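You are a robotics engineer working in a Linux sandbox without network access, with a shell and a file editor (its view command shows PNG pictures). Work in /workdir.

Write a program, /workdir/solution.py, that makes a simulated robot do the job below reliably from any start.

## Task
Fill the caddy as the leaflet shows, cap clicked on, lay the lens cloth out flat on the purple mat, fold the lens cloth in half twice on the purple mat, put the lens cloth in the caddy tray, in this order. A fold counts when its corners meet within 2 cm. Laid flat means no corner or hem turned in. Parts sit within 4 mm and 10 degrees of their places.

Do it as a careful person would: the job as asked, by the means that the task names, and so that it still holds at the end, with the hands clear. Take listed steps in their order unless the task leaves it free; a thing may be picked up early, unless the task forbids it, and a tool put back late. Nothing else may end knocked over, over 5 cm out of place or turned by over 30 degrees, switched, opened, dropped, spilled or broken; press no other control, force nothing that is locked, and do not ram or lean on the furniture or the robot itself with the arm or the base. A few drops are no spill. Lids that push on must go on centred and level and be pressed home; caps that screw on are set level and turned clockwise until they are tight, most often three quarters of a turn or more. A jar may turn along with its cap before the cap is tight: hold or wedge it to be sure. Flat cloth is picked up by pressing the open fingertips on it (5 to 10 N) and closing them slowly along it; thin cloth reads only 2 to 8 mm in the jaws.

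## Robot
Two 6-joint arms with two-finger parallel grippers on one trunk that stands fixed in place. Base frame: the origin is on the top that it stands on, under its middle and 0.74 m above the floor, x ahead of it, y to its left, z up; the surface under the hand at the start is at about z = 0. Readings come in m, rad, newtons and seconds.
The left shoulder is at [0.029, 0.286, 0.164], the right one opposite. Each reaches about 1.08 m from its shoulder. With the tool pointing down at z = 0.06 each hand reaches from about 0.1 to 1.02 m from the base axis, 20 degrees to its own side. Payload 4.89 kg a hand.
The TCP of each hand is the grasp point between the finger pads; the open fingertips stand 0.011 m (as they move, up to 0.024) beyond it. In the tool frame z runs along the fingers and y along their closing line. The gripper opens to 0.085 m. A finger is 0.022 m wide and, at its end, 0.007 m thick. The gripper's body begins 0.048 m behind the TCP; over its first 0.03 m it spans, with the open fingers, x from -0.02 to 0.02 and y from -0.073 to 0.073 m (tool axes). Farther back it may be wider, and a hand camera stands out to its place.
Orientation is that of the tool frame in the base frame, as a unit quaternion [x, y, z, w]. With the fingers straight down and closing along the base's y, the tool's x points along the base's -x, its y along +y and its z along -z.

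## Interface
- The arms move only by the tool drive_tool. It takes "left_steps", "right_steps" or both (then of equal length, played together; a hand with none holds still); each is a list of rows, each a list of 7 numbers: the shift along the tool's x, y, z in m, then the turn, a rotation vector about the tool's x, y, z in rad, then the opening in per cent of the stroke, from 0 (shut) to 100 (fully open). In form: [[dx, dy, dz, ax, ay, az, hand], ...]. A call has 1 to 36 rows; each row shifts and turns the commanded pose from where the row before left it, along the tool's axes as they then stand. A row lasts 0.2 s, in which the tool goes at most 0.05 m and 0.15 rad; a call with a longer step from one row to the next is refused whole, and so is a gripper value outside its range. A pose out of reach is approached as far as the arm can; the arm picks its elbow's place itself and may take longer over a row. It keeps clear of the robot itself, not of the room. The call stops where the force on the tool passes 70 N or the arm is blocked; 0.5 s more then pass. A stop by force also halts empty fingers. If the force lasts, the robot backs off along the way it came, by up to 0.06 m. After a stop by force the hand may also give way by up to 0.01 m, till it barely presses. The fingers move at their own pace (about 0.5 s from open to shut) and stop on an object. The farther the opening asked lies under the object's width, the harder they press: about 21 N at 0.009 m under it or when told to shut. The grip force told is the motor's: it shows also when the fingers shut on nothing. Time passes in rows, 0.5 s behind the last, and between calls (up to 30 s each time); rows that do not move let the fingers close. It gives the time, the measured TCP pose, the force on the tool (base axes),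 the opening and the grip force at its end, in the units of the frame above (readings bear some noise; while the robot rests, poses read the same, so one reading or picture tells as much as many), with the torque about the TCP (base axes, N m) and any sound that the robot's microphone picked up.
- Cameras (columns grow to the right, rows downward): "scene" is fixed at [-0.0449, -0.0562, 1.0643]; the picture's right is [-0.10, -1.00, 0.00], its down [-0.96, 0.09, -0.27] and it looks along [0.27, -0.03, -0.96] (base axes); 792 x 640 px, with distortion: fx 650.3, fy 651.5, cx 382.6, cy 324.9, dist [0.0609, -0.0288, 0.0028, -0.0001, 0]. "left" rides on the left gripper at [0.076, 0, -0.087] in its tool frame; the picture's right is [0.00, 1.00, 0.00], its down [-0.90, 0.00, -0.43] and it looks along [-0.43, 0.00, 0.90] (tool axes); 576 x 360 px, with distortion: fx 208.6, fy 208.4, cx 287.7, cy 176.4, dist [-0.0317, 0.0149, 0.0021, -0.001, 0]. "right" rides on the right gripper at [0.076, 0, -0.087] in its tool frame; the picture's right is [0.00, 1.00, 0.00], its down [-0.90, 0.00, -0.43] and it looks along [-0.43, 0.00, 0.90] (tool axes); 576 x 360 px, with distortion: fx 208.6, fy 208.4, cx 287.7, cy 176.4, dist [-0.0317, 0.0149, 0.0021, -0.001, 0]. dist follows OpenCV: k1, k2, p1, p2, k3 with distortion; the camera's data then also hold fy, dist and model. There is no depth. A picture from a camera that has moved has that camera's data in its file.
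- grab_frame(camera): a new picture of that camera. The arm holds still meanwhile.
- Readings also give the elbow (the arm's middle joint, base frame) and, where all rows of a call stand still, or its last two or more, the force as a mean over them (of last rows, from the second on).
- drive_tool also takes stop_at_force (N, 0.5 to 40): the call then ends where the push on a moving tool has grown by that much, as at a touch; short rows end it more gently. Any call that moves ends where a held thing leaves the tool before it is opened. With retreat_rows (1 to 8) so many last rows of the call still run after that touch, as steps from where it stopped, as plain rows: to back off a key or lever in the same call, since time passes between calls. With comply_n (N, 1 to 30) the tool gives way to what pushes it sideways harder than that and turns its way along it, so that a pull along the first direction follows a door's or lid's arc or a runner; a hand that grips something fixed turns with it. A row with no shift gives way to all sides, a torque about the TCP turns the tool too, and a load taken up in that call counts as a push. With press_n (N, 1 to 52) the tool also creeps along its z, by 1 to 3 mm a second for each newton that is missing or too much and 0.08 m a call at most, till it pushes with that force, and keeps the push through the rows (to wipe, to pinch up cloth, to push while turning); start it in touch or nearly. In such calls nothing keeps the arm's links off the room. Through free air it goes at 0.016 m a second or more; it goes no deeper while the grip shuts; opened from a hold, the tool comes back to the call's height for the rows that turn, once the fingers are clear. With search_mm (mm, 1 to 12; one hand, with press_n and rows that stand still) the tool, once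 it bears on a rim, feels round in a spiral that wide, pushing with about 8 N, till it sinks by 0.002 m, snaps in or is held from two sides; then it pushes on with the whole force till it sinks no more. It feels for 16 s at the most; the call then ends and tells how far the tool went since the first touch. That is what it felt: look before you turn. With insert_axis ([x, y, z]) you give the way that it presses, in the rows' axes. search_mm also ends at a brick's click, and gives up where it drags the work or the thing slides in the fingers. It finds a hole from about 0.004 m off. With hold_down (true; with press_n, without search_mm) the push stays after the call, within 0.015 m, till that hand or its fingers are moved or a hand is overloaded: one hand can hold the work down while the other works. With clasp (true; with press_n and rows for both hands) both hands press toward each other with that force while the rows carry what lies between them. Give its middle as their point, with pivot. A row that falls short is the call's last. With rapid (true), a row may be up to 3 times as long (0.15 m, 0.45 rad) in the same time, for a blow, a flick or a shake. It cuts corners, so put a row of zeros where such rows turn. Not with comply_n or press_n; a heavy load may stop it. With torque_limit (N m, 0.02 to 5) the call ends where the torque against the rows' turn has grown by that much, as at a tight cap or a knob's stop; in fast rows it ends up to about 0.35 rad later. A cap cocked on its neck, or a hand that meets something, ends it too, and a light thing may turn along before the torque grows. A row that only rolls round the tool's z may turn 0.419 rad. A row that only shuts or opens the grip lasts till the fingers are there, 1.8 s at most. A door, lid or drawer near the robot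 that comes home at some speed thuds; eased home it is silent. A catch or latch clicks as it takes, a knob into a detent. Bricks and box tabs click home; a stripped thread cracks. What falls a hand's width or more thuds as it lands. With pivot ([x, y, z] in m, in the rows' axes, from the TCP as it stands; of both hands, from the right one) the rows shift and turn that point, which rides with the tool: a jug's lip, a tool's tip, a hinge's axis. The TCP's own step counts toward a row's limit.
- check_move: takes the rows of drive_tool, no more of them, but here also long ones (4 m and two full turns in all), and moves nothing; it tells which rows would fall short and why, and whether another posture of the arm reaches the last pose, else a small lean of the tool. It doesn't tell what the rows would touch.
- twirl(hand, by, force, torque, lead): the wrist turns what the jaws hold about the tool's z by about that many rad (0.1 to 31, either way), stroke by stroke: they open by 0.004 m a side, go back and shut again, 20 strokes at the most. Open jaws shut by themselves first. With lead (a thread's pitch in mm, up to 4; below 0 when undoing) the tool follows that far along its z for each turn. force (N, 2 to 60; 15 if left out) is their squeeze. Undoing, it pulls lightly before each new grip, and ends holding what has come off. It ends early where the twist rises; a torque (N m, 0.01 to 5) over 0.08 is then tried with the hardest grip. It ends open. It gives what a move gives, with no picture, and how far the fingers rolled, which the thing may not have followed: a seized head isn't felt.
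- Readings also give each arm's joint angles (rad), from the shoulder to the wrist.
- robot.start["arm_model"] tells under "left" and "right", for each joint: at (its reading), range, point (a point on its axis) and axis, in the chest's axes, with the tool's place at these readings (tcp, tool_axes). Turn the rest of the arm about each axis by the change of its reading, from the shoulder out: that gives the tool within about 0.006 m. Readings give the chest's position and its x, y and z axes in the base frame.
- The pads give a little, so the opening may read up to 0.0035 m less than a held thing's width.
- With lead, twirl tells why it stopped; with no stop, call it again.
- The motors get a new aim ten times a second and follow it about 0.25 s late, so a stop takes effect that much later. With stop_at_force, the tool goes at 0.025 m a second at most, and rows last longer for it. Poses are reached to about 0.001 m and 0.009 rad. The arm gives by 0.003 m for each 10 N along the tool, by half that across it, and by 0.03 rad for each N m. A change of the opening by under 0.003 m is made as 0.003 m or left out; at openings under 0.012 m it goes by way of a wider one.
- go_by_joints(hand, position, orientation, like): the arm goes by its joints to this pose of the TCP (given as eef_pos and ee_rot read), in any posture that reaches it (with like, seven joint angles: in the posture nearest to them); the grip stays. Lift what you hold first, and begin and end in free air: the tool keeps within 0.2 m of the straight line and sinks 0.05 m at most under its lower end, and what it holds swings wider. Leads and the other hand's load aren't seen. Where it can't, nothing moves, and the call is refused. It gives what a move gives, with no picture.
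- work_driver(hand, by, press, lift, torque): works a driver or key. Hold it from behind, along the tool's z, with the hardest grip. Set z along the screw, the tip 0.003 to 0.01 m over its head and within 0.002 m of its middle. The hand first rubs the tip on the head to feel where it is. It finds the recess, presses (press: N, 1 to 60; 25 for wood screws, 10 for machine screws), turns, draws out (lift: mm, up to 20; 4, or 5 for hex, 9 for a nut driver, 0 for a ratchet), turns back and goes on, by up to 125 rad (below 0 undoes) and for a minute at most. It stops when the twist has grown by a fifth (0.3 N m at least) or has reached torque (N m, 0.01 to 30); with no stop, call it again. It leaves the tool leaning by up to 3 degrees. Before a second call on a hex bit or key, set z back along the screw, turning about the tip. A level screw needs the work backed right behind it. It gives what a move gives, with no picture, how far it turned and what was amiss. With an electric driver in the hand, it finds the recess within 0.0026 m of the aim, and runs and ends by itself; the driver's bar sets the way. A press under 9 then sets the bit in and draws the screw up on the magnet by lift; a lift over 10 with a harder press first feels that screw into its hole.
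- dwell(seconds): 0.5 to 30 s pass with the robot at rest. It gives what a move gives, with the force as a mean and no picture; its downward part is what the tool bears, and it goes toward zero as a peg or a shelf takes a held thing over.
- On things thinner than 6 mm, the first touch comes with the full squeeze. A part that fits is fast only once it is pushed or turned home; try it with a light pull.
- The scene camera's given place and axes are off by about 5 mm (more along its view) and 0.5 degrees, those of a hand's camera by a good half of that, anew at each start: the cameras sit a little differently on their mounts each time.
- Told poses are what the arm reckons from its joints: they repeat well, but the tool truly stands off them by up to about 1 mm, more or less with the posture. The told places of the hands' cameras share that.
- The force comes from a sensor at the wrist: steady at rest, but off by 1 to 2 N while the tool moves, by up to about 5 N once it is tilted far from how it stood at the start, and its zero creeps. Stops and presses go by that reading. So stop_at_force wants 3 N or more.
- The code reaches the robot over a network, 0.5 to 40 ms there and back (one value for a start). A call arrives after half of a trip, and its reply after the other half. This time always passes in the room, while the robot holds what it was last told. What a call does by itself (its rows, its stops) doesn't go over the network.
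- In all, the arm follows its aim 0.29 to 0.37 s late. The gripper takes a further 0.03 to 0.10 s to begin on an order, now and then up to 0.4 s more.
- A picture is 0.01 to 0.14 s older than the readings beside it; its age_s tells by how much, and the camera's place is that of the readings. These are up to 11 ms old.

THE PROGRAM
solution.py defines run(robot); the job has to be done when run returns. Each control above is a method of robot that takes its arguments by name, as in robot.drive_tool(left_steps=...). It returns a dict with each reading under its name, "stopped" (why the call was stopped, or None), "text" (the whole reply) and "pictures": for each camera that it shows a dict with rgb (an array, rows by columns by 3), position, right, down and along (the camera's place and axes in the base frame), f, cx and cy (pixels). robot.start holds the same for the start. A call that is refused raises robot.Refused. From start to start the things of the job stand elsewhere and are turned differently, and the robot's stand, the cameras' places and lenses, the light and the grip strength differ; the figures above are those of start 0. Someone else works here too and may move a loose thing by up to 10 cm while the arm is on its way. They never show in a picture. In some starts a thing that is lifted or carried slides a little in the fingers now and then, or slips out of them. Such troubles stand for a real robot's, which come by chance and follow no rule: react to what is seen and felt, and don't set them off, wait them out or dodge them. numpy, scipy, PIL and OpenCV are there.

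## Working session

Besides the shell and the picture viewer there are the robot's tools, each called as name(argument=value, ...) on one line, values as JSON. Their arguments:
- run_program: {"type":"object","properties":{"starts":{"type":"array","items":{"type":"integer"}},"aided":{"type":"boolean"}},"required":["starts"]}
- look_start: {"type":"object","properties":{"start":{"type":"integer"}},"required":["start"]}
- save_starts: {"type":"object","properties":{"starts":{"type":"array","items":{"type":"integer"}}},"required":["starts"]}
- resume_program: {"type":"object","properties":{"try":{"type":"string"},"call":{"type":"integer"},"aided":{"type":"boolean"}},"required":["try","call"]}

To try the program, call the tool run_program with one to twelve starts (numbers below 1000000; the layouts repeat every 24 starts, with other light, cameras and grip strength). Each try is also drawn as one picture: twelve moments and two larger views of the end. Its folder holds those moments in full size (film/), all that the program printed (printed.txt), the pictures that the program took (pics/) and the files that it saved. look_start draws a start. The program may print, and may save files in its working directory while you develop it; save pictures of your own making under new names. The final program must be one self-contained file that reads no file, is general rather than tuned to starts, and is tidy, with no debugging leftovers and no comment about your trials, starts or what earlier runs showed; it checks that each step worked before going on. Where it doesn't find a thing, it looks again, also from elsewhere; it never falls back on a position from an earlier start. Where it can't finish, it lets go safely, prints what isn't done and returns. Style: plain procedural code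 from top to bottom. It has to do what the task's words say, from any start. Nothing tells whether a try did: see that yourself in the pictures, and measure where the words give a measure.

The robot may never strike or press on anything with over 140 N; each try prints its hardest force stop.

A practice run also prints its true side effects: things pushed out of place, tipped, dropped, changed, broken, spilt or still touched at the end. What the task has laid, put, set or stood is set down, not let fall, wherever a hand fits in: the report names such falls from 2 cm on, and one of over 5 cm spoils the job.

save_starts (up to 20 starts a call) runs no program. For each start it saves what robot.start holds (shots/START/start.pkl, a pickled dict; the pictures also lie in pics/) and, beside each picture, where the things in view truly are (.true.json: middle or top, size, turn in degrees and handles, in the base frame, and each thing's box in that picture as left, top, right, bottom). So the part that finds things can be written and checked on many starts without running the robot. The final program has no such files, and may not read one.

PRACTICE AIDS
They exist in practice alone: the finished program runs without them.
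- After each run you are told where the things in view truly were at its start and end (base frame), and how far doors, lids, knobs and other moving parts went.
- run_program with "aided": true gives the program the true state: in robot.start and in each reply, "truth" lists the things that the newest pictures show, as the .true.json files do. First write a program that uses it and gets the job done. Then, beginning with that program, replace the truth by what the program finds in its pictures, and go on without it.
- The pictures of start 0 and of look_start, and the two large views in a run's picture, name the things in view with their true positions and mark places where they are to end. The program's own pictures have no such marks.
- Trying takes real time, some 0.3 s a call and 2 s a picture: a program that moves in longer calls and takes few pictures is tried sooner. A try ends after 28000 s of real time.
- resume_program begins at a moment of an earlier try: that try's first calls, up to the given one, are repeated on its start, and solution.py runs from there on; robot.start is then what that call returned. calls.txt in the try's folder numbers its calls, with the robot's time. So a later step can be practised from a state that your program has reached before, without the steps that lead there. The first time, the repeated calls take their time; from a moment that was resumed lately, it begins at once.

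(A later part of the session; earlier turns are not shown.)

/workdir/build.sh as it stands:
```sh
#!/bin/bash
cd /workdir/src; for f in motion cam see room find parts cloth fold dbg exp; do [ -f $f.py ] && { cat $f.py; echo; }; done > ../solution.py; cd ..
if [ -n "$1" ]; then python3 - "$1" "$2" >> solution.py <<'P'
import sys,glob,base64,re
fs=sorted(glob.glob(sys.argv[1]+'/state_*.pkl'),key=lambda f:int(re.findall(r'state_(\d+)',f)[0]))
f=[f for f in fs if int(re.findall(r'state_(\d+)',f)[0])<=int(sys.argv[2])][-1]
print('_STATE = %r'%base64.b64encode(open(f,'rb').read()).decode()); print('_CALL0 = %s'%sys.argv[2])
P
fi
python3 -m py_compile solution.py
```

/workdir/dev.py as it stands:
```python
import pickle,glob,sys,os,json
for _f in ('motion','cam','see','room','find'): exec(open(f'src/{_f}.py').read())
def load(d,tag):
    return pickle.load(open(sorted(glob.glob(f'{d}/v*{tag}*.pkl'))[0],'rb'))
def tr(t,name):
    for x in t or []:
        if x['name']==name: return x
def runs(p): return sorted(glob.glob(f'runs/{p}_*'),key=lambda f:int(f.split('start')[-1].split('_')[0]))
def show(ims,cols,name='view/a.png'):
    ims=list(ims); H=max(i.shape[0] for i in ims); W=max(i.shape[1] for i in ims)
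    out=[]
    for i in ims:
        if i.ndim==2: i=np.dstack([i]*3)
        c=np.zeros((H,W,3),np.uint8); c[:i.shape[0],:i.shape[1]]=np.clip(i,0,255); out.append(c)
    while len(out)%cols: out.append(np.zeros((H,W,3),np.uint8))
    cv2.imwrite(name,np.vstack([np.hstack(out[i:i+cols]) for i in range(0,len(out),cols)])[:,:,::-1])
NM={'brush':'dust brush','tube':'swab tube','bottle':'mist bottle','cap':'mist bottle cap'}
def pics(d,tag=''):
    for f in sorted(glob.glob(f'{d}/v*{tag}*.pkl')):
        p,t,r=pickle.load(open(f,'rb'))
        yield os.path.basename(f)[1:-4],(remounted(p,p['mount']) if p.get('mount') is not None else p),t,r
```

resume_program(try="runs/039_start88", call=259, aided=true)

```text
start 88: the program ran to its end; ended at 539 s after 33 calls; force stops 0; side effects: none; picture: runs/049_start88/film.png
truly, at the start (base frame, m): dust brush middle [0.409, 0.291, 0.007], turned -4.0 degrees; swab tube middle [0.472, 0.243, 0.036], turned 44.0 degrees; mist bottle middle [0.335, 0.18, 0.05], turned 167.0 degrees; mist bottle cap middle [0.126, 0.192, 0.013], turned -154.0 degrees; lens cloth middle [0.043, 0.241, 0.018], its own corners [[0.129, 0.206, 0.012], [0.101, 0.288, 0.023], [-0.024, 0.231, 0.001], [0.026, 0.135, 0.001]], 24% lying open; purple mat top [0.33, -0.04, 0.002], turned -90.0 degrees; caddy tray top [0.272, -0.332, 0.004], turned -90.0 degrees; leaflet middle [0.599, -0.386, 0.133], turned -90.0 degrees; cleaning caddy middle [0.3, -0.332, 0.01], turned -90.0 degrees; thumb nut middle [0.435, 0.44, 0.009], turned -90.0 degrees; top pad middle [0.37, 0.415, 0.006], turned -90.0 degrees; thumb nut middle [0.435, 0.492, 0.009], turned -90.0 degrees
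truly, at the end (base frame, m): dust brush middle [0.395, -0.335, 0.022], turned -90.0 degrees; swab tube middle [0.395, -0.407, 0.04], turned -1.0 degrees; mist bottle middle [0.395, -0.258, 0.054], turned 107.0 degrees; mist bottle cap middle [0.395, -0.258, 0.094], turned 117.0 degrees; lens cloth middle [0.302, -0.091, 0.008], its own corners [[0.363, -0.062, 0.005], [0.365, -0.029, 0.012], [0.376, -0.027, 0.003], [0.369, -0.027, 0.003]], 26% lying open; purple mat top [0.33, -0.04, 0.002], turned -90.0 degrees; caddy tray top [0.272, -0.332, 0.004], turned -90.0 degrees; cleaning caddy middle [0.3, -0.332, 0.01], turned -90.0 degrees; top pad middle [0.37, 0.415, 0.006], turned -90.0 degrees; thumb nut middle [0.435, 0.44, 0.009], turned -90.0 degrees; thumb nut middle [0.435, 0.492, 0.009], turned -90.0 degrees; pressure plate middle [0.245, 0.43, 0.02], turned -90.0 degrees; thumb nut middle [0.435, 0.544, 0.009], turned -90.0 degrees; new screen middle [0.37, 0.558, 0.01], turned -90.0 degrees; leaflet middle [0.599, -0.386, 0.133], turned -90.0 degrees; leaflet middle [0.587, 0.63, 0.133], turned -90.0 degrees
```

```bash
cd /workdir && grep -v -E "^(\[|   area)" runs/049_start88/log.txt | cut -c1-170; ./build.sh runs/041_start76 191
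```

```text
before   #266 hand [320 -40 359] -11  -3 | -12 -38 |  -7  -1 z [12  3  5  3] 40 top 26
force [-1.   1.  -0.7]
force [-0.8  1.6 -1.2]
force [-1.5  3.7  3.6]
grip w2.9 #274 hand [304 -44  47] -11  -1 | -12 -38 |  -7  -1 z [13  3  5  3] 40 top 39
pulled   #275 hand [302 -84  39] -11  -3 | -12 -36 |  -7  -1 z [12  3  5  3] 38 top 31
released #278 hand [301 -84 140] -11  -2 | -12 -36 |  -7  -1 z [12  3  5  3] 38 top 26
before   #280 hand [320 -40 360] -11  -2 | -12 -36 |  -7  -1 z [12  3  5  3] 38 top 26
force [-0.7  1.  -0.8]
force [-1.   1.2 -0.8]
force [-0.8  3.7  3.4]
grip w3.2 #288 hand [300 -90  47] -11  -2 | -12 -36 |  -7  -1 z [12  3  5  3] 38 top 46
pulled   #289 hand [ 299 -130   40] -11  -2 | -13 -35 |  -7   0 z [11  3  5  3] 37 top 39
released #292 hand [ 298 -131  139] -11  -2 | -13 -35 |  -7   0 z [12  3  5  3] 37 top 26
```

resume_program(try="runs/041_start76", call=191, aided=true)

```text
start 76: the program ran to its end; ended at 346 s after 14 calls; force stops 0; side effects: none; picture: runs/050_start76/film.png
truly, at the start (base frame, m): dust brush middle [0.309, 0.276, 0.007], turned -20.0 degrees; swab tube middle [0.421, 0.169, 0.036], turned 30.0 degrees; mist bottle middle [0.323, 0.207, 0.05], turned 117.0 degrees; mist bottle cap middle [0.106, 0.075, 0.013], turned 49.0 degrees; lens cloth middle [0.071, 0.216, 0.016], its own corners [[0.171, 0.173, 0.001], [0.157, 0.248, 0.02], [0.004, 0.217, 0.001], [0.045, 0.117, 0.001]], 27% lying open; purple mat top [0.33, -0.04, 0.002], turned -90.0 degrees; caddy tray top [0.272, -0.332, 0.004], turned -90.0 degrees; leaflet middle [0.586, -0.383, 0.133], turned -92.0 degrees; cleaning caddy middle [0.3, -0.332, 0.01], turned -90.0 degrees; thumb nut middle [0.435, 0.44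, 0.009], turned -90.0 degrees; top pad middle [0.37, 0.415, 0.006], turned -90.0 degrees; thumb nut middle [0.435, 0.492, 0.009], turned -90.0 degrees
truly, at the end (base frame, m): dust brush middle [0.394, -0.336, 0.023], turned -90.0 degrees; swab tube middle [0.395, -0.406, 0.04], turned -15.0 degrees; mist bottle middle [0.395, -0.257, 0.054], turned 57.0 degrees; mist bottle cap middle [0.395, -0.257, 0.094], turned -27.0 degrees; lens cloth middle [0.305, -0.092, 0.009], its own corners [[0.368, -0.027, 0.005], [0.367, -0.036, 0.003], [0.372, -0.029, 0.008], [0.374, -0.024, 0.006]], 26% lying open; purple mat top [0.33, -0.04, 0.002], turned -90.0 degrees; caddy tray top [0.272, -0.332, 0.004], turned -90.0 degrees; cleaning caddy middle [0.3, -0.332, 0.01], turned -90.0 degrees; top pad middle [0.37, 0.415, 0.006], turned -90.0 degrees; thumb nut middle [0.435, 0.44, 0.009], turned -90.0 degrees; thumb nut middle [0.435, 0.492, 0.009], turned -90.0 degrees; pressure plate middle [0.245, 0.43, 0.02], turned -90.0 degrees; new screen middle [0.37, 0.558, 0.01], turned -90.0 degrees; leaflet middle [0.586, -0.383, 0.133], turned -92.0 degrees; leaflet middle [0.587, 0.63, 0.133], turned -90.0 degrees; press base middle [0.25, 0.63, 0.035], turned -90.0 degrees
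```

```bash
cd /workdir; grep -v -E "^(\[|   area)" runs/050_start76/log.txt | cut -c1-170;  cat > /tmp/g5.py <<'E'
exec(open('dev.py').read())
ims=[cv2.resize(p['rgb'][20:260,138:438],None,fx=1.5,fy=1.5,interpolation=cv2.INTER_CUBIC)[::-1,::-1] for d in sys.argv[1:] for n,p,t,r in pics(d,'_t')]
show(ims,3)
E
python3 /tmp/g5.py runs/049_start88 runs/050_start76
```

```text
before   #193 hand [319 -40 360]  -5   0 | -10  -3 |  -9 -19 z [6 3 3 3] 21 top 30
force [ 1.1 -0.1  1. ]
force [1.1 0.6 1. ]
force [1.2 3.9 5.1]
grip w2.8 #201 hand [ 300 -104   47]  -4  -1 | -11  -4 | -10 -21 z [5 3 3 3] 23 top 40
pulled   #202 hand [ 300 -145   37]  -2  -5 |  -6  -3 |  -7 -12 z [8 6 5 3] 14 top 31
released #205 hand [ 300 -145  140]  -2  -5 |  -6  -3 |  -7 -12 z [8 6 5 3] 14 top 22
```

View /workdir/view/a.png

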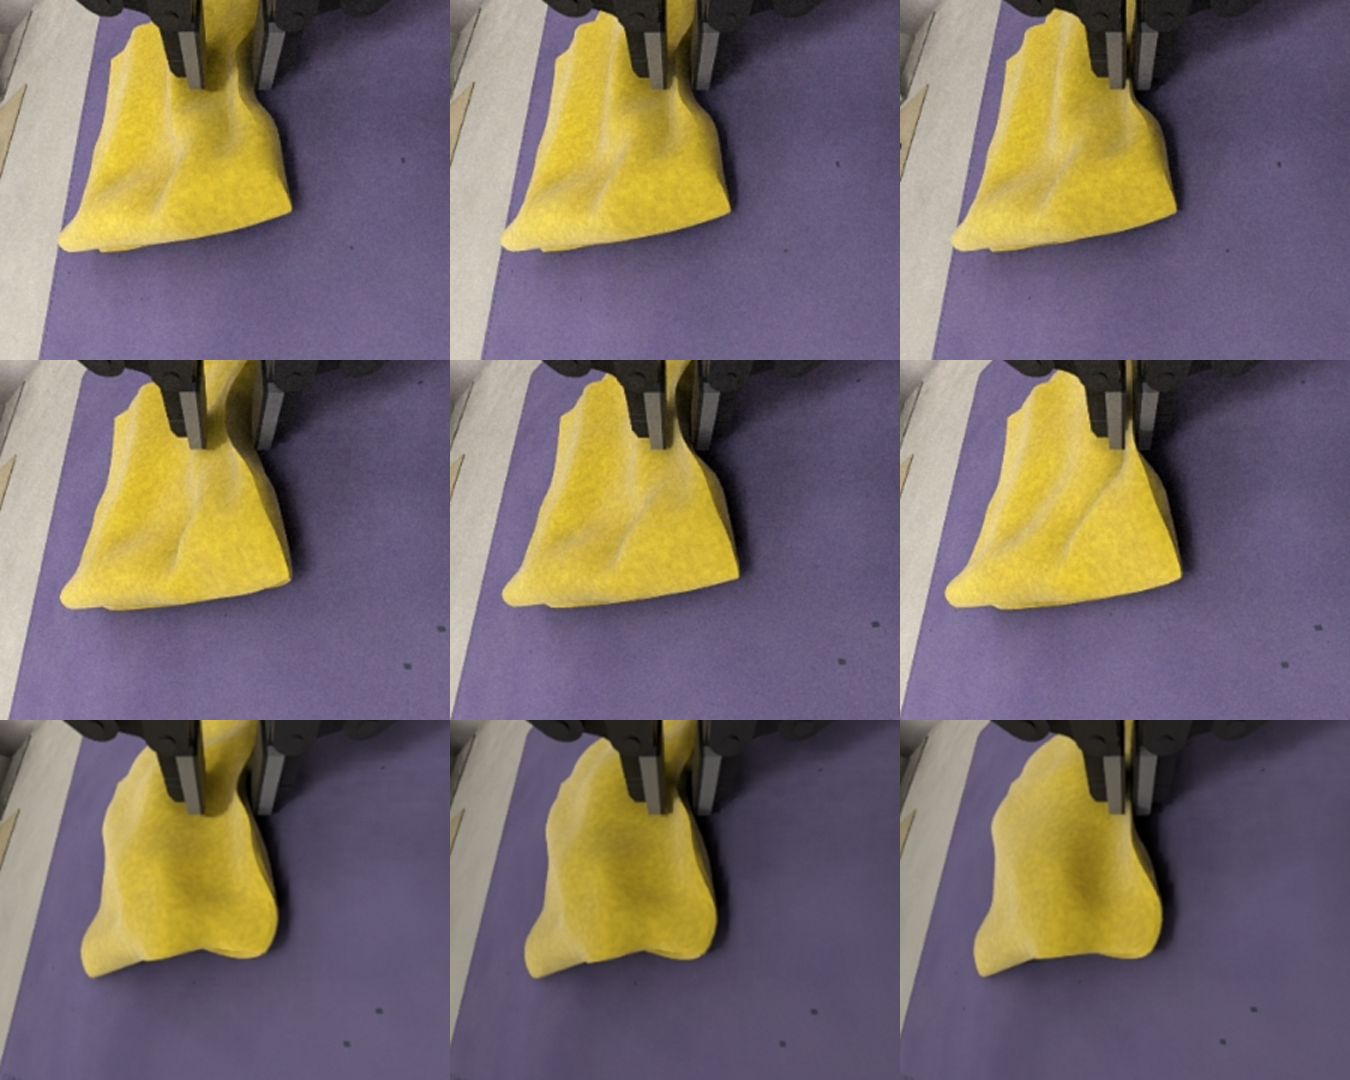

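```bash
cd /workdir; ls; wc -l src/*.py; cat build.sh; cat exp_full.py
```

```text
__pycache__
build.sh
crop.py
dev.py
exp_full.py
exp_head.py
folds.py
hang.py
lay.py
lint.py
mont.py
multi.sh
pics
plan.py
runs
seq.py
shots
solution.py
src
st.py
start0
sub.py
tray.py
view
   47 src/cam.py
  471 src/cloth.py
   59 src/dbg.py
   48 src/exp.py
  145 src/find.py
  214 src/fold.py
   46 src/head.py
  258 src/motion.py
  257 src/parts.py
  167 src/room.py
  119 src/see.py
 1831 total
#!/bin/bash
cd /workdir/src; for f in motion cam see room find parts cloth fold dbg exp; do [ -f $f.py ] && { cat $f.py; echo; }; done > ../solution.py; cd ..
if [ -n "$1" ]; then python3 - "$1" "$2" >> solution.py <<'P'
import sys,glob,base64,re
fs=sorted(glob.glob(sys.argv[1]+'/state_*.pkl'),key=lambda f:int(re.findall(r'state_(\d+)',f)[0]))
f=[f for f in fs if int(re.findall(r'state_(\d+)',f)[0])<=int(sys.argv[2])][-1]
print('_STATE = %r'%base64.b64encode(open(f,'rb').read()).decode()); print('_CALL0 = %s'%sys.argv[2])
P
fi
python3 -m py_compile solution.py
def run(robot):
    begin(_Robot(robot))
    S["limit"] = 1050
    try:
        find_mat()
        fill_caddy()
        S["cloth_log"] = True
        stow_cloth()
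        print("DONE %.0f" % S["last"]["time_s"])
    except (Trouble, _Enough) as e:
        log("TROUBLE", e); print("TROUBLE", e)
    say("end")
```

```bash
cd /workdir; cat src/motion.py src/cam.py
```

```text
from itertools import product

import cv2
import numpy as np
from scipy import ndimage
from scipy.optimize import least_squares
from scipy.spatial.transform import Rotation

HANDS = ("left", "right")
OTHER = {"left": "right", "right": "left"}
SIDE = {"left": 1.0, "right": -1.0}
STROKE = 0.085
ARM_OFFSET = 0.134      # the tool stands this far beside the plane of the arm
ARM_GAP = 0.09          # the middles of the two wrists' links need this much room
ROLL_RANGE = 2.98
DOWN = np.diag([-1.0, 1.0, -1.0])

S = {}                  # the robot, its last readings and what is known of the room


class Trouble(Exception):
    """A step could not be done."""


# ---------------------------------------------------------------- geometry

def unit(v):
    v = np.asarray(v, float)
    return v / max(np.linalg.norm(v), 1e-12)


def wrap(a):
    return (a + np.pi) % (2 * np.pi) - np.pi


def way(angle):
    return np.array([np.cos(angle), np.sin(angle)])


def angle_of(v):
    return float(np.arctan2(v[1], v[0]))


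def across(v):
    return np.array([-v[1], v[0]])


def at(xy, z):
    return np.array([xy[0], xy[1], z], float)


def dist(a, b):
    return float(np.linalg.norm(np.asarray(a, float) - np.asarray(b, float)))


def pose(p, heading, lean=(0.0, 0.0)):
    """A tool pose: place, the way the hand camera faces, and the way the fingers lean (rad)."""
    return np.array([p[0], p[1], p[2], heading, lean[0], lean[1]], float)


def axes_of(q):
    tilt = Rotation.from_rotvec([q[5], -q[4], 0.0])
    return (tilt * Rotation.from_rotvec([0.0, 0.0, q[3]])).as_matrix() @ DOWN


def arm_bearing(hand, p):
    d = np.asarray(p[:2]) - S["base"][hand]
    return angle_of(d) + SIDE[hand] * np.arcsin(min(1.0, ARM_OFFSET / np.linalg.norm(d)))


def unwound(hand, q):
    """The same pose, its heading within the half turn either side of the arm's bearing."""
    q = np.array(q, float)
    bearing = arm_bearing(hand, q[:3] - 0.242 * axes_of(q)[:, 2])
    q[3] = bearing + wrap(q[3] - bearing)
    return q


def roll_of(hand, q):
    return wrap(q[3] - arm_bearing(hand, q[:3] - 0.242 * axes_of(q)[:, 2]))


def wrist_points(hand, q):
    """Points along the hand and the links of its wrist."""
    along = axes_of(q)[:, 2]
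    centre = q[:3] - 0.242 * along
    normal = at(across(way(arm_bearing(hand, centre))), 0.0)
    knuckle = centre + 0.1 * unit(np.cross(normal, along))
    chain = [q[:3] - 0.06 * along, centre, knuckle, knuckle + 0.127 * SIDE[hand] * normal]
    return np.vstack([np.linspace(a, b, 8) for a, b in zip(chain, chain[1:])])


def wrist_gap(goals):
    left, right = (wrist_points(h, goals[h]) for h in HANDS)
    return np.linalg.norm(left[:, None] - right, axis=-1).min()


# ---------------------------------------------------------------- readings and moves

def note(reply):
    S["last"] = {**S.get("last", {}), **reply}
    S["snapped"] = S.get("snapped", False) or "snap" in reply["text"].partition("heard:")[2]
    return reply


def tool_frame(hand):
    r = S["last"]
    return np.array(r[hand + "_eef_pos"]), Rotation.from_quat(r[hand + "_ee_rot"]).as_matrix()


def here(hand):
    p, m = tool_frame(hand)
    z = m[:, 2]
    lean = unit(z[:2]) * np.arccos(np.clip(-z[2], -1, 1))
    level = Rotation.from_rotvec([-lean[1], lean[0], 0.0]).as_matrix() @ m
    return unwound(hand, pose(p, angle_of(-level[:, 0]), lean))


def width(hand):
    return S["last"][hand + "_gripper_width"]


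def force(hand):
    return np.array(S["last"][hand + "_force"], float)


def rows_between(hand, poses, openings):
    p, m = tool_frame(hand)
    rows = []
    for q, opening in zip(poses, openings):
        n = axes_of(q)
        turn = Rotation.from_matrix(m.T @ n).as_rotvec()
        grip = float(np.clip(100 * opening / STROKE, 0, 100))
        rows.append([float(v) for v in (*(m.T @ (q[:3] - p)), *turn, grip)])
        p, m = q[:3], n
    return rows


def leg_rows(a, b, step):
    turn = np.hypot(b[3] - a[3], dist(a[4:], b[4:]))
    return max(1, int(np.ceil(max(dist(a[:3], b[:3]) / step, turn / min(0.14, step * 6)))))


def drive(routes, step=0.045, grip=None, hold=0, **options):
    """Lead the hands along their lists of poses, leg by leg together, and then stand for some rows."""
    tracks = {h: [here(h)] for h in routes}
    for leg in zip(*routes.values()):
        goals = {h: unwound(h, q) for h, q in zip(routes, leg)}
        n = max(leg_rows(tracks[h][-1], goals[h], step) for h in routes)
        for h in routes:
            tracks[h] += list(np.linspace(tracks[h][-1], goals[h], n + 1)[1:])
    tracks = {h: t[1:] + [t[-1]] * hold for h, t in tracks.items()}
    for h in routes:
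        if grip is not None:
            S["grip"][h] = grip[h] if isinstance(grip, dict) else grip
    total = len(next(iter(tracks.values())))
    reply = None
    for i in range(0, total, 36):
        steps = {h + "_steps": rows_between(h, t[i:i + 36], [S["grip"][h]] * 36) for h, t in tracks.items()}
        reply = note(S["robot"].drive_tool(**steps, **options))
        if reply["stopped"]:
            break
    return reply


def go(hand, *poses, **options):
    return drive({hand: list(poses)}, **options)


def still(hands, openings, **options):
    """Rows that stand still while the fingers follow the openings."""
    steps = {}
    for h in hands:
        own = openings[h] if isinstance(openings, dict) else openings
        steps[h + "_steps"] = [[0.0] * 6 + [float(np.clip(100 * o / STROKE, 0, 100))] for o in own]
        S["grip"][h] = own[-1]
    return note(S["robot"].drive_tool(**steps, **options))


def shifted(hand, d):
    q = here(hand)
    q[:3] += d
    return q


def at_height(q, z):
    q = np.array(q, float)
    q[2] = z
    return q


def shortfall(routes):
    """What the robot says against these routes, or an empty text."""
    steps = {}
    for h, poses in routes.items():
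        track = [here(h)]
        for q in poses:
            track += list(np.linspace(track[-1], unwound(h, q), 1 + min(3, 36 // len(poses)))[1:])
        steps[h + "_steps"] = rows_between(h, track[1:], [S["grip"][h]] * 36)
    text = S["robot"].check_move(**steps)["text"]
    return text if "fall short" in text else ""


def begin(robot):
    S.clear()
    S["robot"] = robot
    note(robot.start)
    S["base"] = {h: np.array([0.06, 0.42 * SIDE[h]]) for h in HANDS}
    S["mount"] = {h: np.zeros(6) for h in HANDS}
    S["gain"], S["parts"], S["feet"], S["done"], S["missed"] = {}, {}, {}, [], []
    S["grip"] = {h: STROKE if width(h) > 0.08 else (0.0 if width(h) < 0.012 else width(h)) for h in HANDS}


def detour(hand, a, b):
    """Poses from a to b that pass in front of the pole and round the arm's own base."""
    a, b = unwound(hand, a), unwound(hand, b)
    for middle, radius in ((S["base"][hand], 0.3), (np.zeros(2), 0.12)):
        run = b[:2] - a[:2]
        t = (middle - a[:2]) @ run / max(run @ run, 1e-9)
        if 0.1 < t < 0.9 and dist(a[:2] + t * run, middle) < radius - 0.01 and np.linalg.norm(run) > 0.1:
            bearings = [angle_of(q[:2] - middle) for q in (a, b)]
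            via = (a + b) / 2
            via[:2] = middle + way(np.mean(bearings)) * np.clip(np.mean([dist(q[:2], middle) for q in (a, b)]), radius + 0.04, 0.42)
            via[3] += wrap((roll_of(hand, a) + roll_of(hand, b)) / 2 - roll_of(hand, via))
            return detour(hand, a, via) + detour(hand, via, b)
    return [b]


def route_to(hand, goal, height):
    """Up to the height, across, and down to the goal."""
    start = here(hand)
    first, last = at_height(start, max(start[2], height)), at_height(goal, max(goal[2], height))
    if dist(start[:2], goal[:2]) < 0.01:
        return [last, goal] if abs(wrap(start[3] - goal[3])) > 0.1 else [goal]
    return [first] * bool(first[2] > start[2] + 0.01) + detour(hand, first, last) + [goal] * bool(last[2] > goal[2])


def travel(hand, goal, height=0.15, **options):
    return go(hand, *route_to(hand, goal, height), **options)


def park(hand):
    """Swing the arm out to its own side, as far as there is room, to leave the table to the other one."""
    goal = pose([-0.1, 0.92 * SIDE[hand], 0.42], 2.1 * SIDE[hand])
    if "mat" not in S or SIDE[hand] * (goal[1] - S["mat"][1]) > 1.05:
        goal = pose([0.48, 0.45 * SIDE[hand], 0.42], 0.2 * SIDE[hand])
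    if dist(here(hand)[:3], goal[:3]) > 0.02:
        travel(hand, goal, 0.3, step=0.049)


def in_reach(hand, xy):
    base = S["base"][hand]
    run = np.asarray(xy[:2]) - base
    past_pole = np.clip(-base @ run / (run @ run), 0, 1)
    return (0.29 < np.linalg.norm(run) < 0.87 and dist(xy[:2], S["base"][OTHER[hand]]) > 0.15
            and np.linalg.norm(base + past_pole * run) > 0.045)



# ---------------------------------------------------------------- cameras

def lens(pic):
    k = np.array([[pic["f"], 0, pic["cx"]], [0, pic.get("fy", pic["f"]), pic["cy"]], [0, 0, 1.0]])
    return k, np.asarray(pic.get("dist", np.zeros(5)), float)


def camera_axes(pic):
    return np.array([pic["right"], pic["down"], pic["along"]], float)


def project(pic, points):
    """Pixels of points in the base frame; far outside the picture for what the camera cannot see."""
    k, (k1, k2, p1, p2, k3) = lens(pic)
    c = (np.asarray(points, float) - pic["position"]) @ camera_axes(pic).T
    depth = np.maximum(c[..., 2], 1e-6)
    x, y = c[..., 0] / depth, c[..., 1] / depth
    r2 = np.minimum(x * x + y * y, 4.0)
    radial = 1 + r2 * (k1 + r2 * (k2 + r2 * k3))
    u = k[0, 0] * (x * radial + 2 * p1 * x * y + p2 * (r2 + 2 * x * x)) + k[0, 2]
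    v = k[1, 1] * (y * radial + p1 * (r2 + 2 * y * y) + 2 * p2 * x * y) + k[1, 2]
    return np.where((r2 < 4.0)[..., None], np.stack([u, v], -1), -1e4)


def rays(pic, pixels):
    k, d = lens(pic)
    pixels = np.asarray(pixels, float).reshape(-1, 1, 2)
    n = cv2.undistortPoints(pixels, k, d).reshape(-1, 2) if len(pixels) else np.zeros((0, 2))
    return np.c_[n, np.ones(len(n))] @ camera_axes(pic)


def sample(image, pixels, outside=0.0):
    uv = np.asarray(pixels, np.float32)
    return cv2.remap(image, uv[..., 0], uv[..., 1], cv2.INTER_LINEAR, borderValue=(outside,) * 4)


def plan_grid(middle, half, cell):
    xs = np.arange(-half[0], half[0], cell) + middle[0]
    ys = np.arange(-half[1], half[1], cell) + middle[1]
    return np.stack(np.meshgrid(xs, ys, indexing="ij"), -1)


def from_above(pic, image, grid, z):
    """The image as it falls on the level z, at the places of the grid."""
    return sample(image, project(pic, np.dstack([grid, np.full(grid.shape[:2], z)])))
```

```bash
cd /workdir; cat src/fold.py; cat exp_head.py
```

```text
# ---------------------------------------------------------------- folding

HALF = 0.137            # width of the cloth folded evenly, as it is seen from its open edge
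STRIP = 0.009           # the lower layer is left this much longer, so that it can be pinched


def view_edge(spot, inward):
    """A slanting picture of the cloth's edge at this spot, from outside."""
    S["tag"] = S.get("tag") or "view_edge"
    return view_from(pose([*(spot + 0.045 * inward), 0.1], angle_of(inward), 0.3 * inward))


def hem_inset(pic, spot, inward):
    """How far inside the edge at this spot an upper layer's hem casts its line of shadow, or None."""
    depths, run = np.arange(-0.012, 0.06, 0.0005), np.arange(-0.024, 0.025, 0.002)
    r, g, _ = channels(pic, 0.5)
    mask, darkest, inset = yellow(pic), 0.08, None
    for slope in np.arange(-0.2, 0.21, 0.05):
        grid = spot + (depths[:, None, None] + slope * run[:, None]) * inward + run[:, None] * across(inward)
        light = np.log(from_above(pic, r + g, grid, 0.004) + 1).mean(1)
        cloth = from_above(pic, mask, grid, 0.004).mean(1) > 0.5
        shadow = (ndimage.grey_closing(light, 11) - light) * (np.cumsum(cloth) > 4)
        if shadow.max() > darkest:
            darkest, inset = shadow.max(), depths[shadow.argmax()] - depths[cloth.argmax()]
    return inset


def carry_and_lay(crease, drag):
    """Lift the cloth by its fold line, and lay it down trailing so that the line ends at that place."""
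    held = {h: here(h) for h in HANDS}
    a, b = (q[:2] for q in held.values())
    turn = wrap(2 * (angle_of(across(drag)) - angle_of(a - b))) / 2
    spin = np.array([0, 0, turn])

    def stand(back, z):
        return {h: pose([*(crease - back * drag + placed(spin, q[:2] - (a + b) / 2)), z], q[3] + turn, placed(spin, q[4:]))
                for h, q in held.items()}

    move_pair({h: at_height(q, 0.17) for h, q in held.items()}, stand(0.17, 0.17), step=0.02, hold=2)
    say("hang")
    move_pair(stand(0.17, 0.15), stand(0.02, 0.05), stand(0.0, TOUCH + 0.005), step=0.015)
    say("laid")
    release(HANDS)
    S["trail"] = -drag


def fold_on(goals, opening, crease, drag):
    """Pinch both ends of a fold line and fold the cloth on it; tells whether both hands got hold."""
    come_over(goals, opening)
    if not pinch(goals, opening, 2):
        drive({h: [shifted(h, [0, 0, -0.015])] for h in HANDS})
        release(HANDS)
        return False
    say("held")
    carry_and_lay(crease, drag)
    return True


def first_fold(line):
    """Fold the flat cloth on the line between the middles of its side hems, the crease toward the robot."""
    c = corners_of(line)
    ends = dict(zip(("right", "left"), crossing(line, (c[0] + c[1]) / 2, (c[2] + c[3]) / 2)))
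    u = unit(ends["left"] - ends["right"])
    goals = {h: pose([*(ends[h] - SIDE[h] * 0.011 * u), TOUCH], angle_of(-u)) for h in HANDS}
    return fold_on(goals, 0.036, on_mat(-0.075, 0.02), way(S["mat"][2] + np.pi))


def set_strip():
    """Slide the upper layer till an even strip of the lower one shows at the open edge; gives the outline, or None."""
    inward = way(S["mat"][2] + np.pi)
    edge = on_mat(0.055, 0.02)
    for _ in range(6):
        pic = view_edge(edge, inward)
        line = cloth_outline(pic)
        if line is None:
            return None
        c = corners_of(line)
        if not (0.25 < dist(c[1], c[2]) < 0.3 and 0.033 < area_of(line) < 0.046):
            return None
        edge, inward = (c[1] + c[2]) / 2, across(unit(c[2] - c[1]))
        sections = [crossing(line, spot, spot + inward) for spot in (edge + side * 0.075 * across(inward) for side in (1, -1))]
        strips = [hem_inset(pic, hem, inward) or (0.0 if dist(hem, crease) < HALF + 0.006 else 2 * (HALF - dist(hem, crease)))
                  for hem, crease in sections]
        log("strips", np.round(1000 * np.array(strips), 1), "widths", [round(1000 * dist(*s), 1) for s in sections]); say("strip")
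        if abs(np.mean(strips) - STRIP) < 0.002 and abs(strips[0] - strips[1]) < 0.005:
            return line
        pulls = np.clip(STRIP - np.array(strips), -0.025, 0.025)
        spots = [crease - 0.04 * inward if np.mean(pulls) > 0 else hem + (strip + 0.025) * inward
                 for (hem, crease), strip in zip(sections, strips)]
        goals = {h: pose([*spot, TOUCH + 0.002], angle_of(-inward)) for h, spot in zip(("right", "left"), spots)}
        if not draw_along(goals, {h: pull * inward for h, pull in zip(goals, pulls)}, 3, 0.004):
            return None
    return None


def second_fold(line):
    """Fold the doubled cloth across, held by its crease and by the lower layer's strip; the new crease toward the caddy."""
    above = view_cloth()
    if above is None:
        return False
    c = corners_of(above)
    inward = across(unit(c[2] - c[1]))
    spine = [np.mean(crossing(above, spot, spot + across(inward)), axis=0)
             for spot in (c[1] + c[2]) / 2 + np.arange(0.02, 0.12, 0.015)[:, None] * inward]
    hem, crease = crossing(line, np.mean(spine[:4], axis=0), np.mean(spine[3:], axis=0))
    log("spine", np.round(1000 * np.array(spine)[:, 1], 1), np.round(1000 * hem, 1), np.round(1000 * crease, 1))
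    inward = unit(crease - hem)
    goals = {"left": leaning_on(hem, angle_of(inward), inward, 0.45),
             "right": leaning_on(crease - 0.01 * inward, angle_of(-inward), -inward, 0.2)}
    travel("right", at_height(goals["right"], 0.14), 0.14)
    return fold_on(goals, 0.036, on_mat(-0.02, -0.06), way(S["mat"][2] - np.pi / 2))


def quartered(line, slack):
    """Whether the outline is a quarter of the flat cloth, as it is only when the layers cover each other."""
    c = corners_of(line)
    spans = [span for k in (0, 1) for span in spans_of(line, np.roll(c, -k, 0), (0.2, 0.8))]
    log("spans", np.round(1000 * np.array(spans)))
    return 0.122 - slack < min(spans) and max(spans) < 0.1405 + slack


def folded_well(slack):
    """The outline of the cloth if its corners meet, judged by its size and by the top layer's hems; else None."""
    view_cloth()
    say("quarter"); log("SPREAD %.1f" % spread_of())
    line = cloth_outline(S["above"], 0.007)
    if line is None or not quartered(line, slack):
        return None
    corner, back, right = corners_of(line)[2], way(S["mat"][2] + np.pi), way(S["mat"][2] - np.pi / 2)
    for inward, along, most in ((back, right, 0.0147), (right, back, 0.012)):
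        spot = corner + 0.028 * along
        S["tag"] = "side"
        inset = hem_inset(view_edge(spot, inward), spot, inward)
        log("inset", inset)
        if inset is not None and inset > most + slack:
            return None
    return line


# ---------------------------------------------------------------- into the tray

def grip_crease(hand, edge, inward, heading):
    """Hold the folded cloth down with one finger and sweep its crease up against that one with the other."""
    def stand(z, opening):
        lean = min(0.3, np.arcsin(0.005 / (opening + 0.007)))
        return on_fingertip(at(edge + 0.024 * inward, z), heading, inward, lean, opening, opening / 2)

    travel(hand, stand(0.011, 0.036), 0.14, grip=0.036)
    press_down([hand], 4)
    z = here(hand)[2] - stand(0.0, 0.036)[2]
    openings = [0.036, 0.032, 0.028, 0.024, 0.02, 0.016, 0.012, 0.012]
    play({hand: [stand(z, opening) for opening in openings[1:]]}, openings[:-1])
    go(hand, stand(z, 0.006), grip=0.0, hold=1)
    go(hand, shifted(hand, [0, 0, 0.02]), hold=1)
    say("gripped")
    return has_cloth(hand)


def into_tray(line):
    """Draw the folded cloth by its last crease over the caddy's rim and into the tray; gives the hand that did, or None."""
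    if not find_caddy(S["above"], 0.25):
        search_caddy()
    c = corners_of(line)
    edge, far = crossing(line, (c[0] + c[1]) / 2, (c[2] + c[3]) / 2)
    inward = unit(far - edge)
    tray, along = placed(S["caddy"], TRAY), way(S["caddy"][2] + np.pi / 2)
    for hand, flip in (("right", 0), ("right", 1), ("left", 1), ("left", 0)):
        heading, final = angle_of(-across(inward)) + np.pi * flip, S["caddy"][2] + np.pi * flip
        route = [pose([*(edge - 0.02 * inward), 0.06], heading), pose([*(tray + 0.11 * along), 0.075], final),
                 pose([*(tray - 0.05 * along), 0.065], final), pose([*(tray - 0.058 * along), TOUCH + 0.008], final)]
        park(OTHER[hand])
        if not shortfall({hand: route_to(hand, route[0], 0.14) + route[1:]}):
            break
    else:
        raise Trouble("the caddy tray is out of reach")
    gripped = grip_crease(hand, edge, inward, heading)
    if gripped:
        go(hand, *route, step=0.012)
    release([hand])
    return hand if gripped else None


def in_tray(hand, slack):
    """Whether all of the cloth lies in the caddy's tray, still folded."""
    travel(hand, pose([*placed(S["caddy"], [0.03, 0.0]), 0.2], S["caddy"][2]), 0.2, grip=STROKE)
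    pic = look(hand)
    find_caddy(pic, 0.25)
    line = cloth_outline(pic, 0.012)
    say("tray"); log("SPREAD %.1f" % spread_of())
    return line is not None and over_tray(line, -0.003).all() and quartered(line, slack + 0.01)


def fold_and_stow(slack):
    """One attempt, from the cloth drawn out on the mat; tells whether it ended folded in the tray."""
    if not first_fold(lay_flat()):
        return False
    if (line := set_strip()) is not None and second_fold(line):
        for _ in range(3):
            if (line := folded_well(slack)) is None:
                break
            if hand := into_tray(line):
                if in_tray(hand, slack):
                    return True
                draw_out()
                return False
    unfold()
    return False


def stow_cloth():
    """Lay the cloth flat, fold it twice and put it in the tray; a fold that comes out badly is begun anew."""
    draw_out()
    if not any(fold_and_stow(0.001 * max(0, attempt - 2)) for attempt in range(12)):
        raise Trouble("the lens cloth could not be folded and put in the tray")
def rel(tag):
    K = 1000 * np.array(T("lens cloth")["own_corners"])
    if "idx" not in S:
        raise SystemExit
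    K = K[S["idx"]]
    log("%-8s" % tag, "#%d" % S["robot"].calls, "hand", np.round(1000 * here("right")[:3]).astype(int), " | ".join("%3.0f %3.0f" % tuple(k[:2]) for k in (K - K[1])[[0, 2, 3]]), "z", np.round(K[:, 2]).astype(int), "%.0f" % spread_of(), "top %.0f" % (1000 * T("lens cloth")["top_z"]))
def index_corners():
    K = np.array(T("lens cloth")["own_corners"]); o = np.argsort(K[:, 1])
    S["idx"] = [*o[2:][np.argsort(K[o[2:], 0])], *o[:2][np.argsort(K[o[:2], 0])][::-1]]
def profile(edge):
    q = pose([*(edge + [0.03, 0.01]), 0.085], np.pi, 0.9 * way(np.pi))
    go("right", pose([*on_mat(-0.05, -0.3), 0.3], 0.0))
    travel("left", q, 0.2, grip=STROKE); snap("left", "t")
    travel("left", stand_by("left"), 0.2)
def crease_now():
    view_cloth(); rel("before")
    line = cloth_outline(S["above"], 0.007)
    c = corners_of(line)
    edge, far = crossing(line, (c[0] + c[1]) / 2, (c[2] + c[3]) / 2)
    inward = unit(far - edge)
    return edge, inward, angle_of(-across(inward))
def pull(edge, inward, heading):
    rel("grip w%.1f" % (1000 * width("right")))
    go("right", pose([*(edge - 0.02 * inward), 0.06], heading), pose([*(edge - 0.03 * inward), 0.06], heading), pose([*(edge - 0.035 * inward), 0.036], heading), step=0.012); rel("pulled")
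    release(["right"]); rel("released")

def sandwich(hand, edge, inward, heading, depth, lean, opening=0.036):
    def stand(s, o, z=0.0025):
        return on_outer_finger(at(edge + s * inward, z), heading, inward, lean, o)
    travel(hand, stand(-0.013, opening, 0.006), 0.12, grip=opening)
    go(hand, stand(-0.012, opening), stand(depth, opening), step=0.006); snap(hand, "t"); log("force", force(hand))
    openings = [*np.arange(opening, 0.0119, -0.004), 0.012]
    play({hand: [stand(depth, o) for o in openings[1:]]}, openings[:-1]); snap(hand, "t"); log("force", force(hand))
    go(hand, stand(depth, 0.006), grip=0.0, hold=1); snap(hand, "t"); log("force", force(hand))
    go(hand, shifted(hand, [0, 0, 0.02]), hold=1)
```

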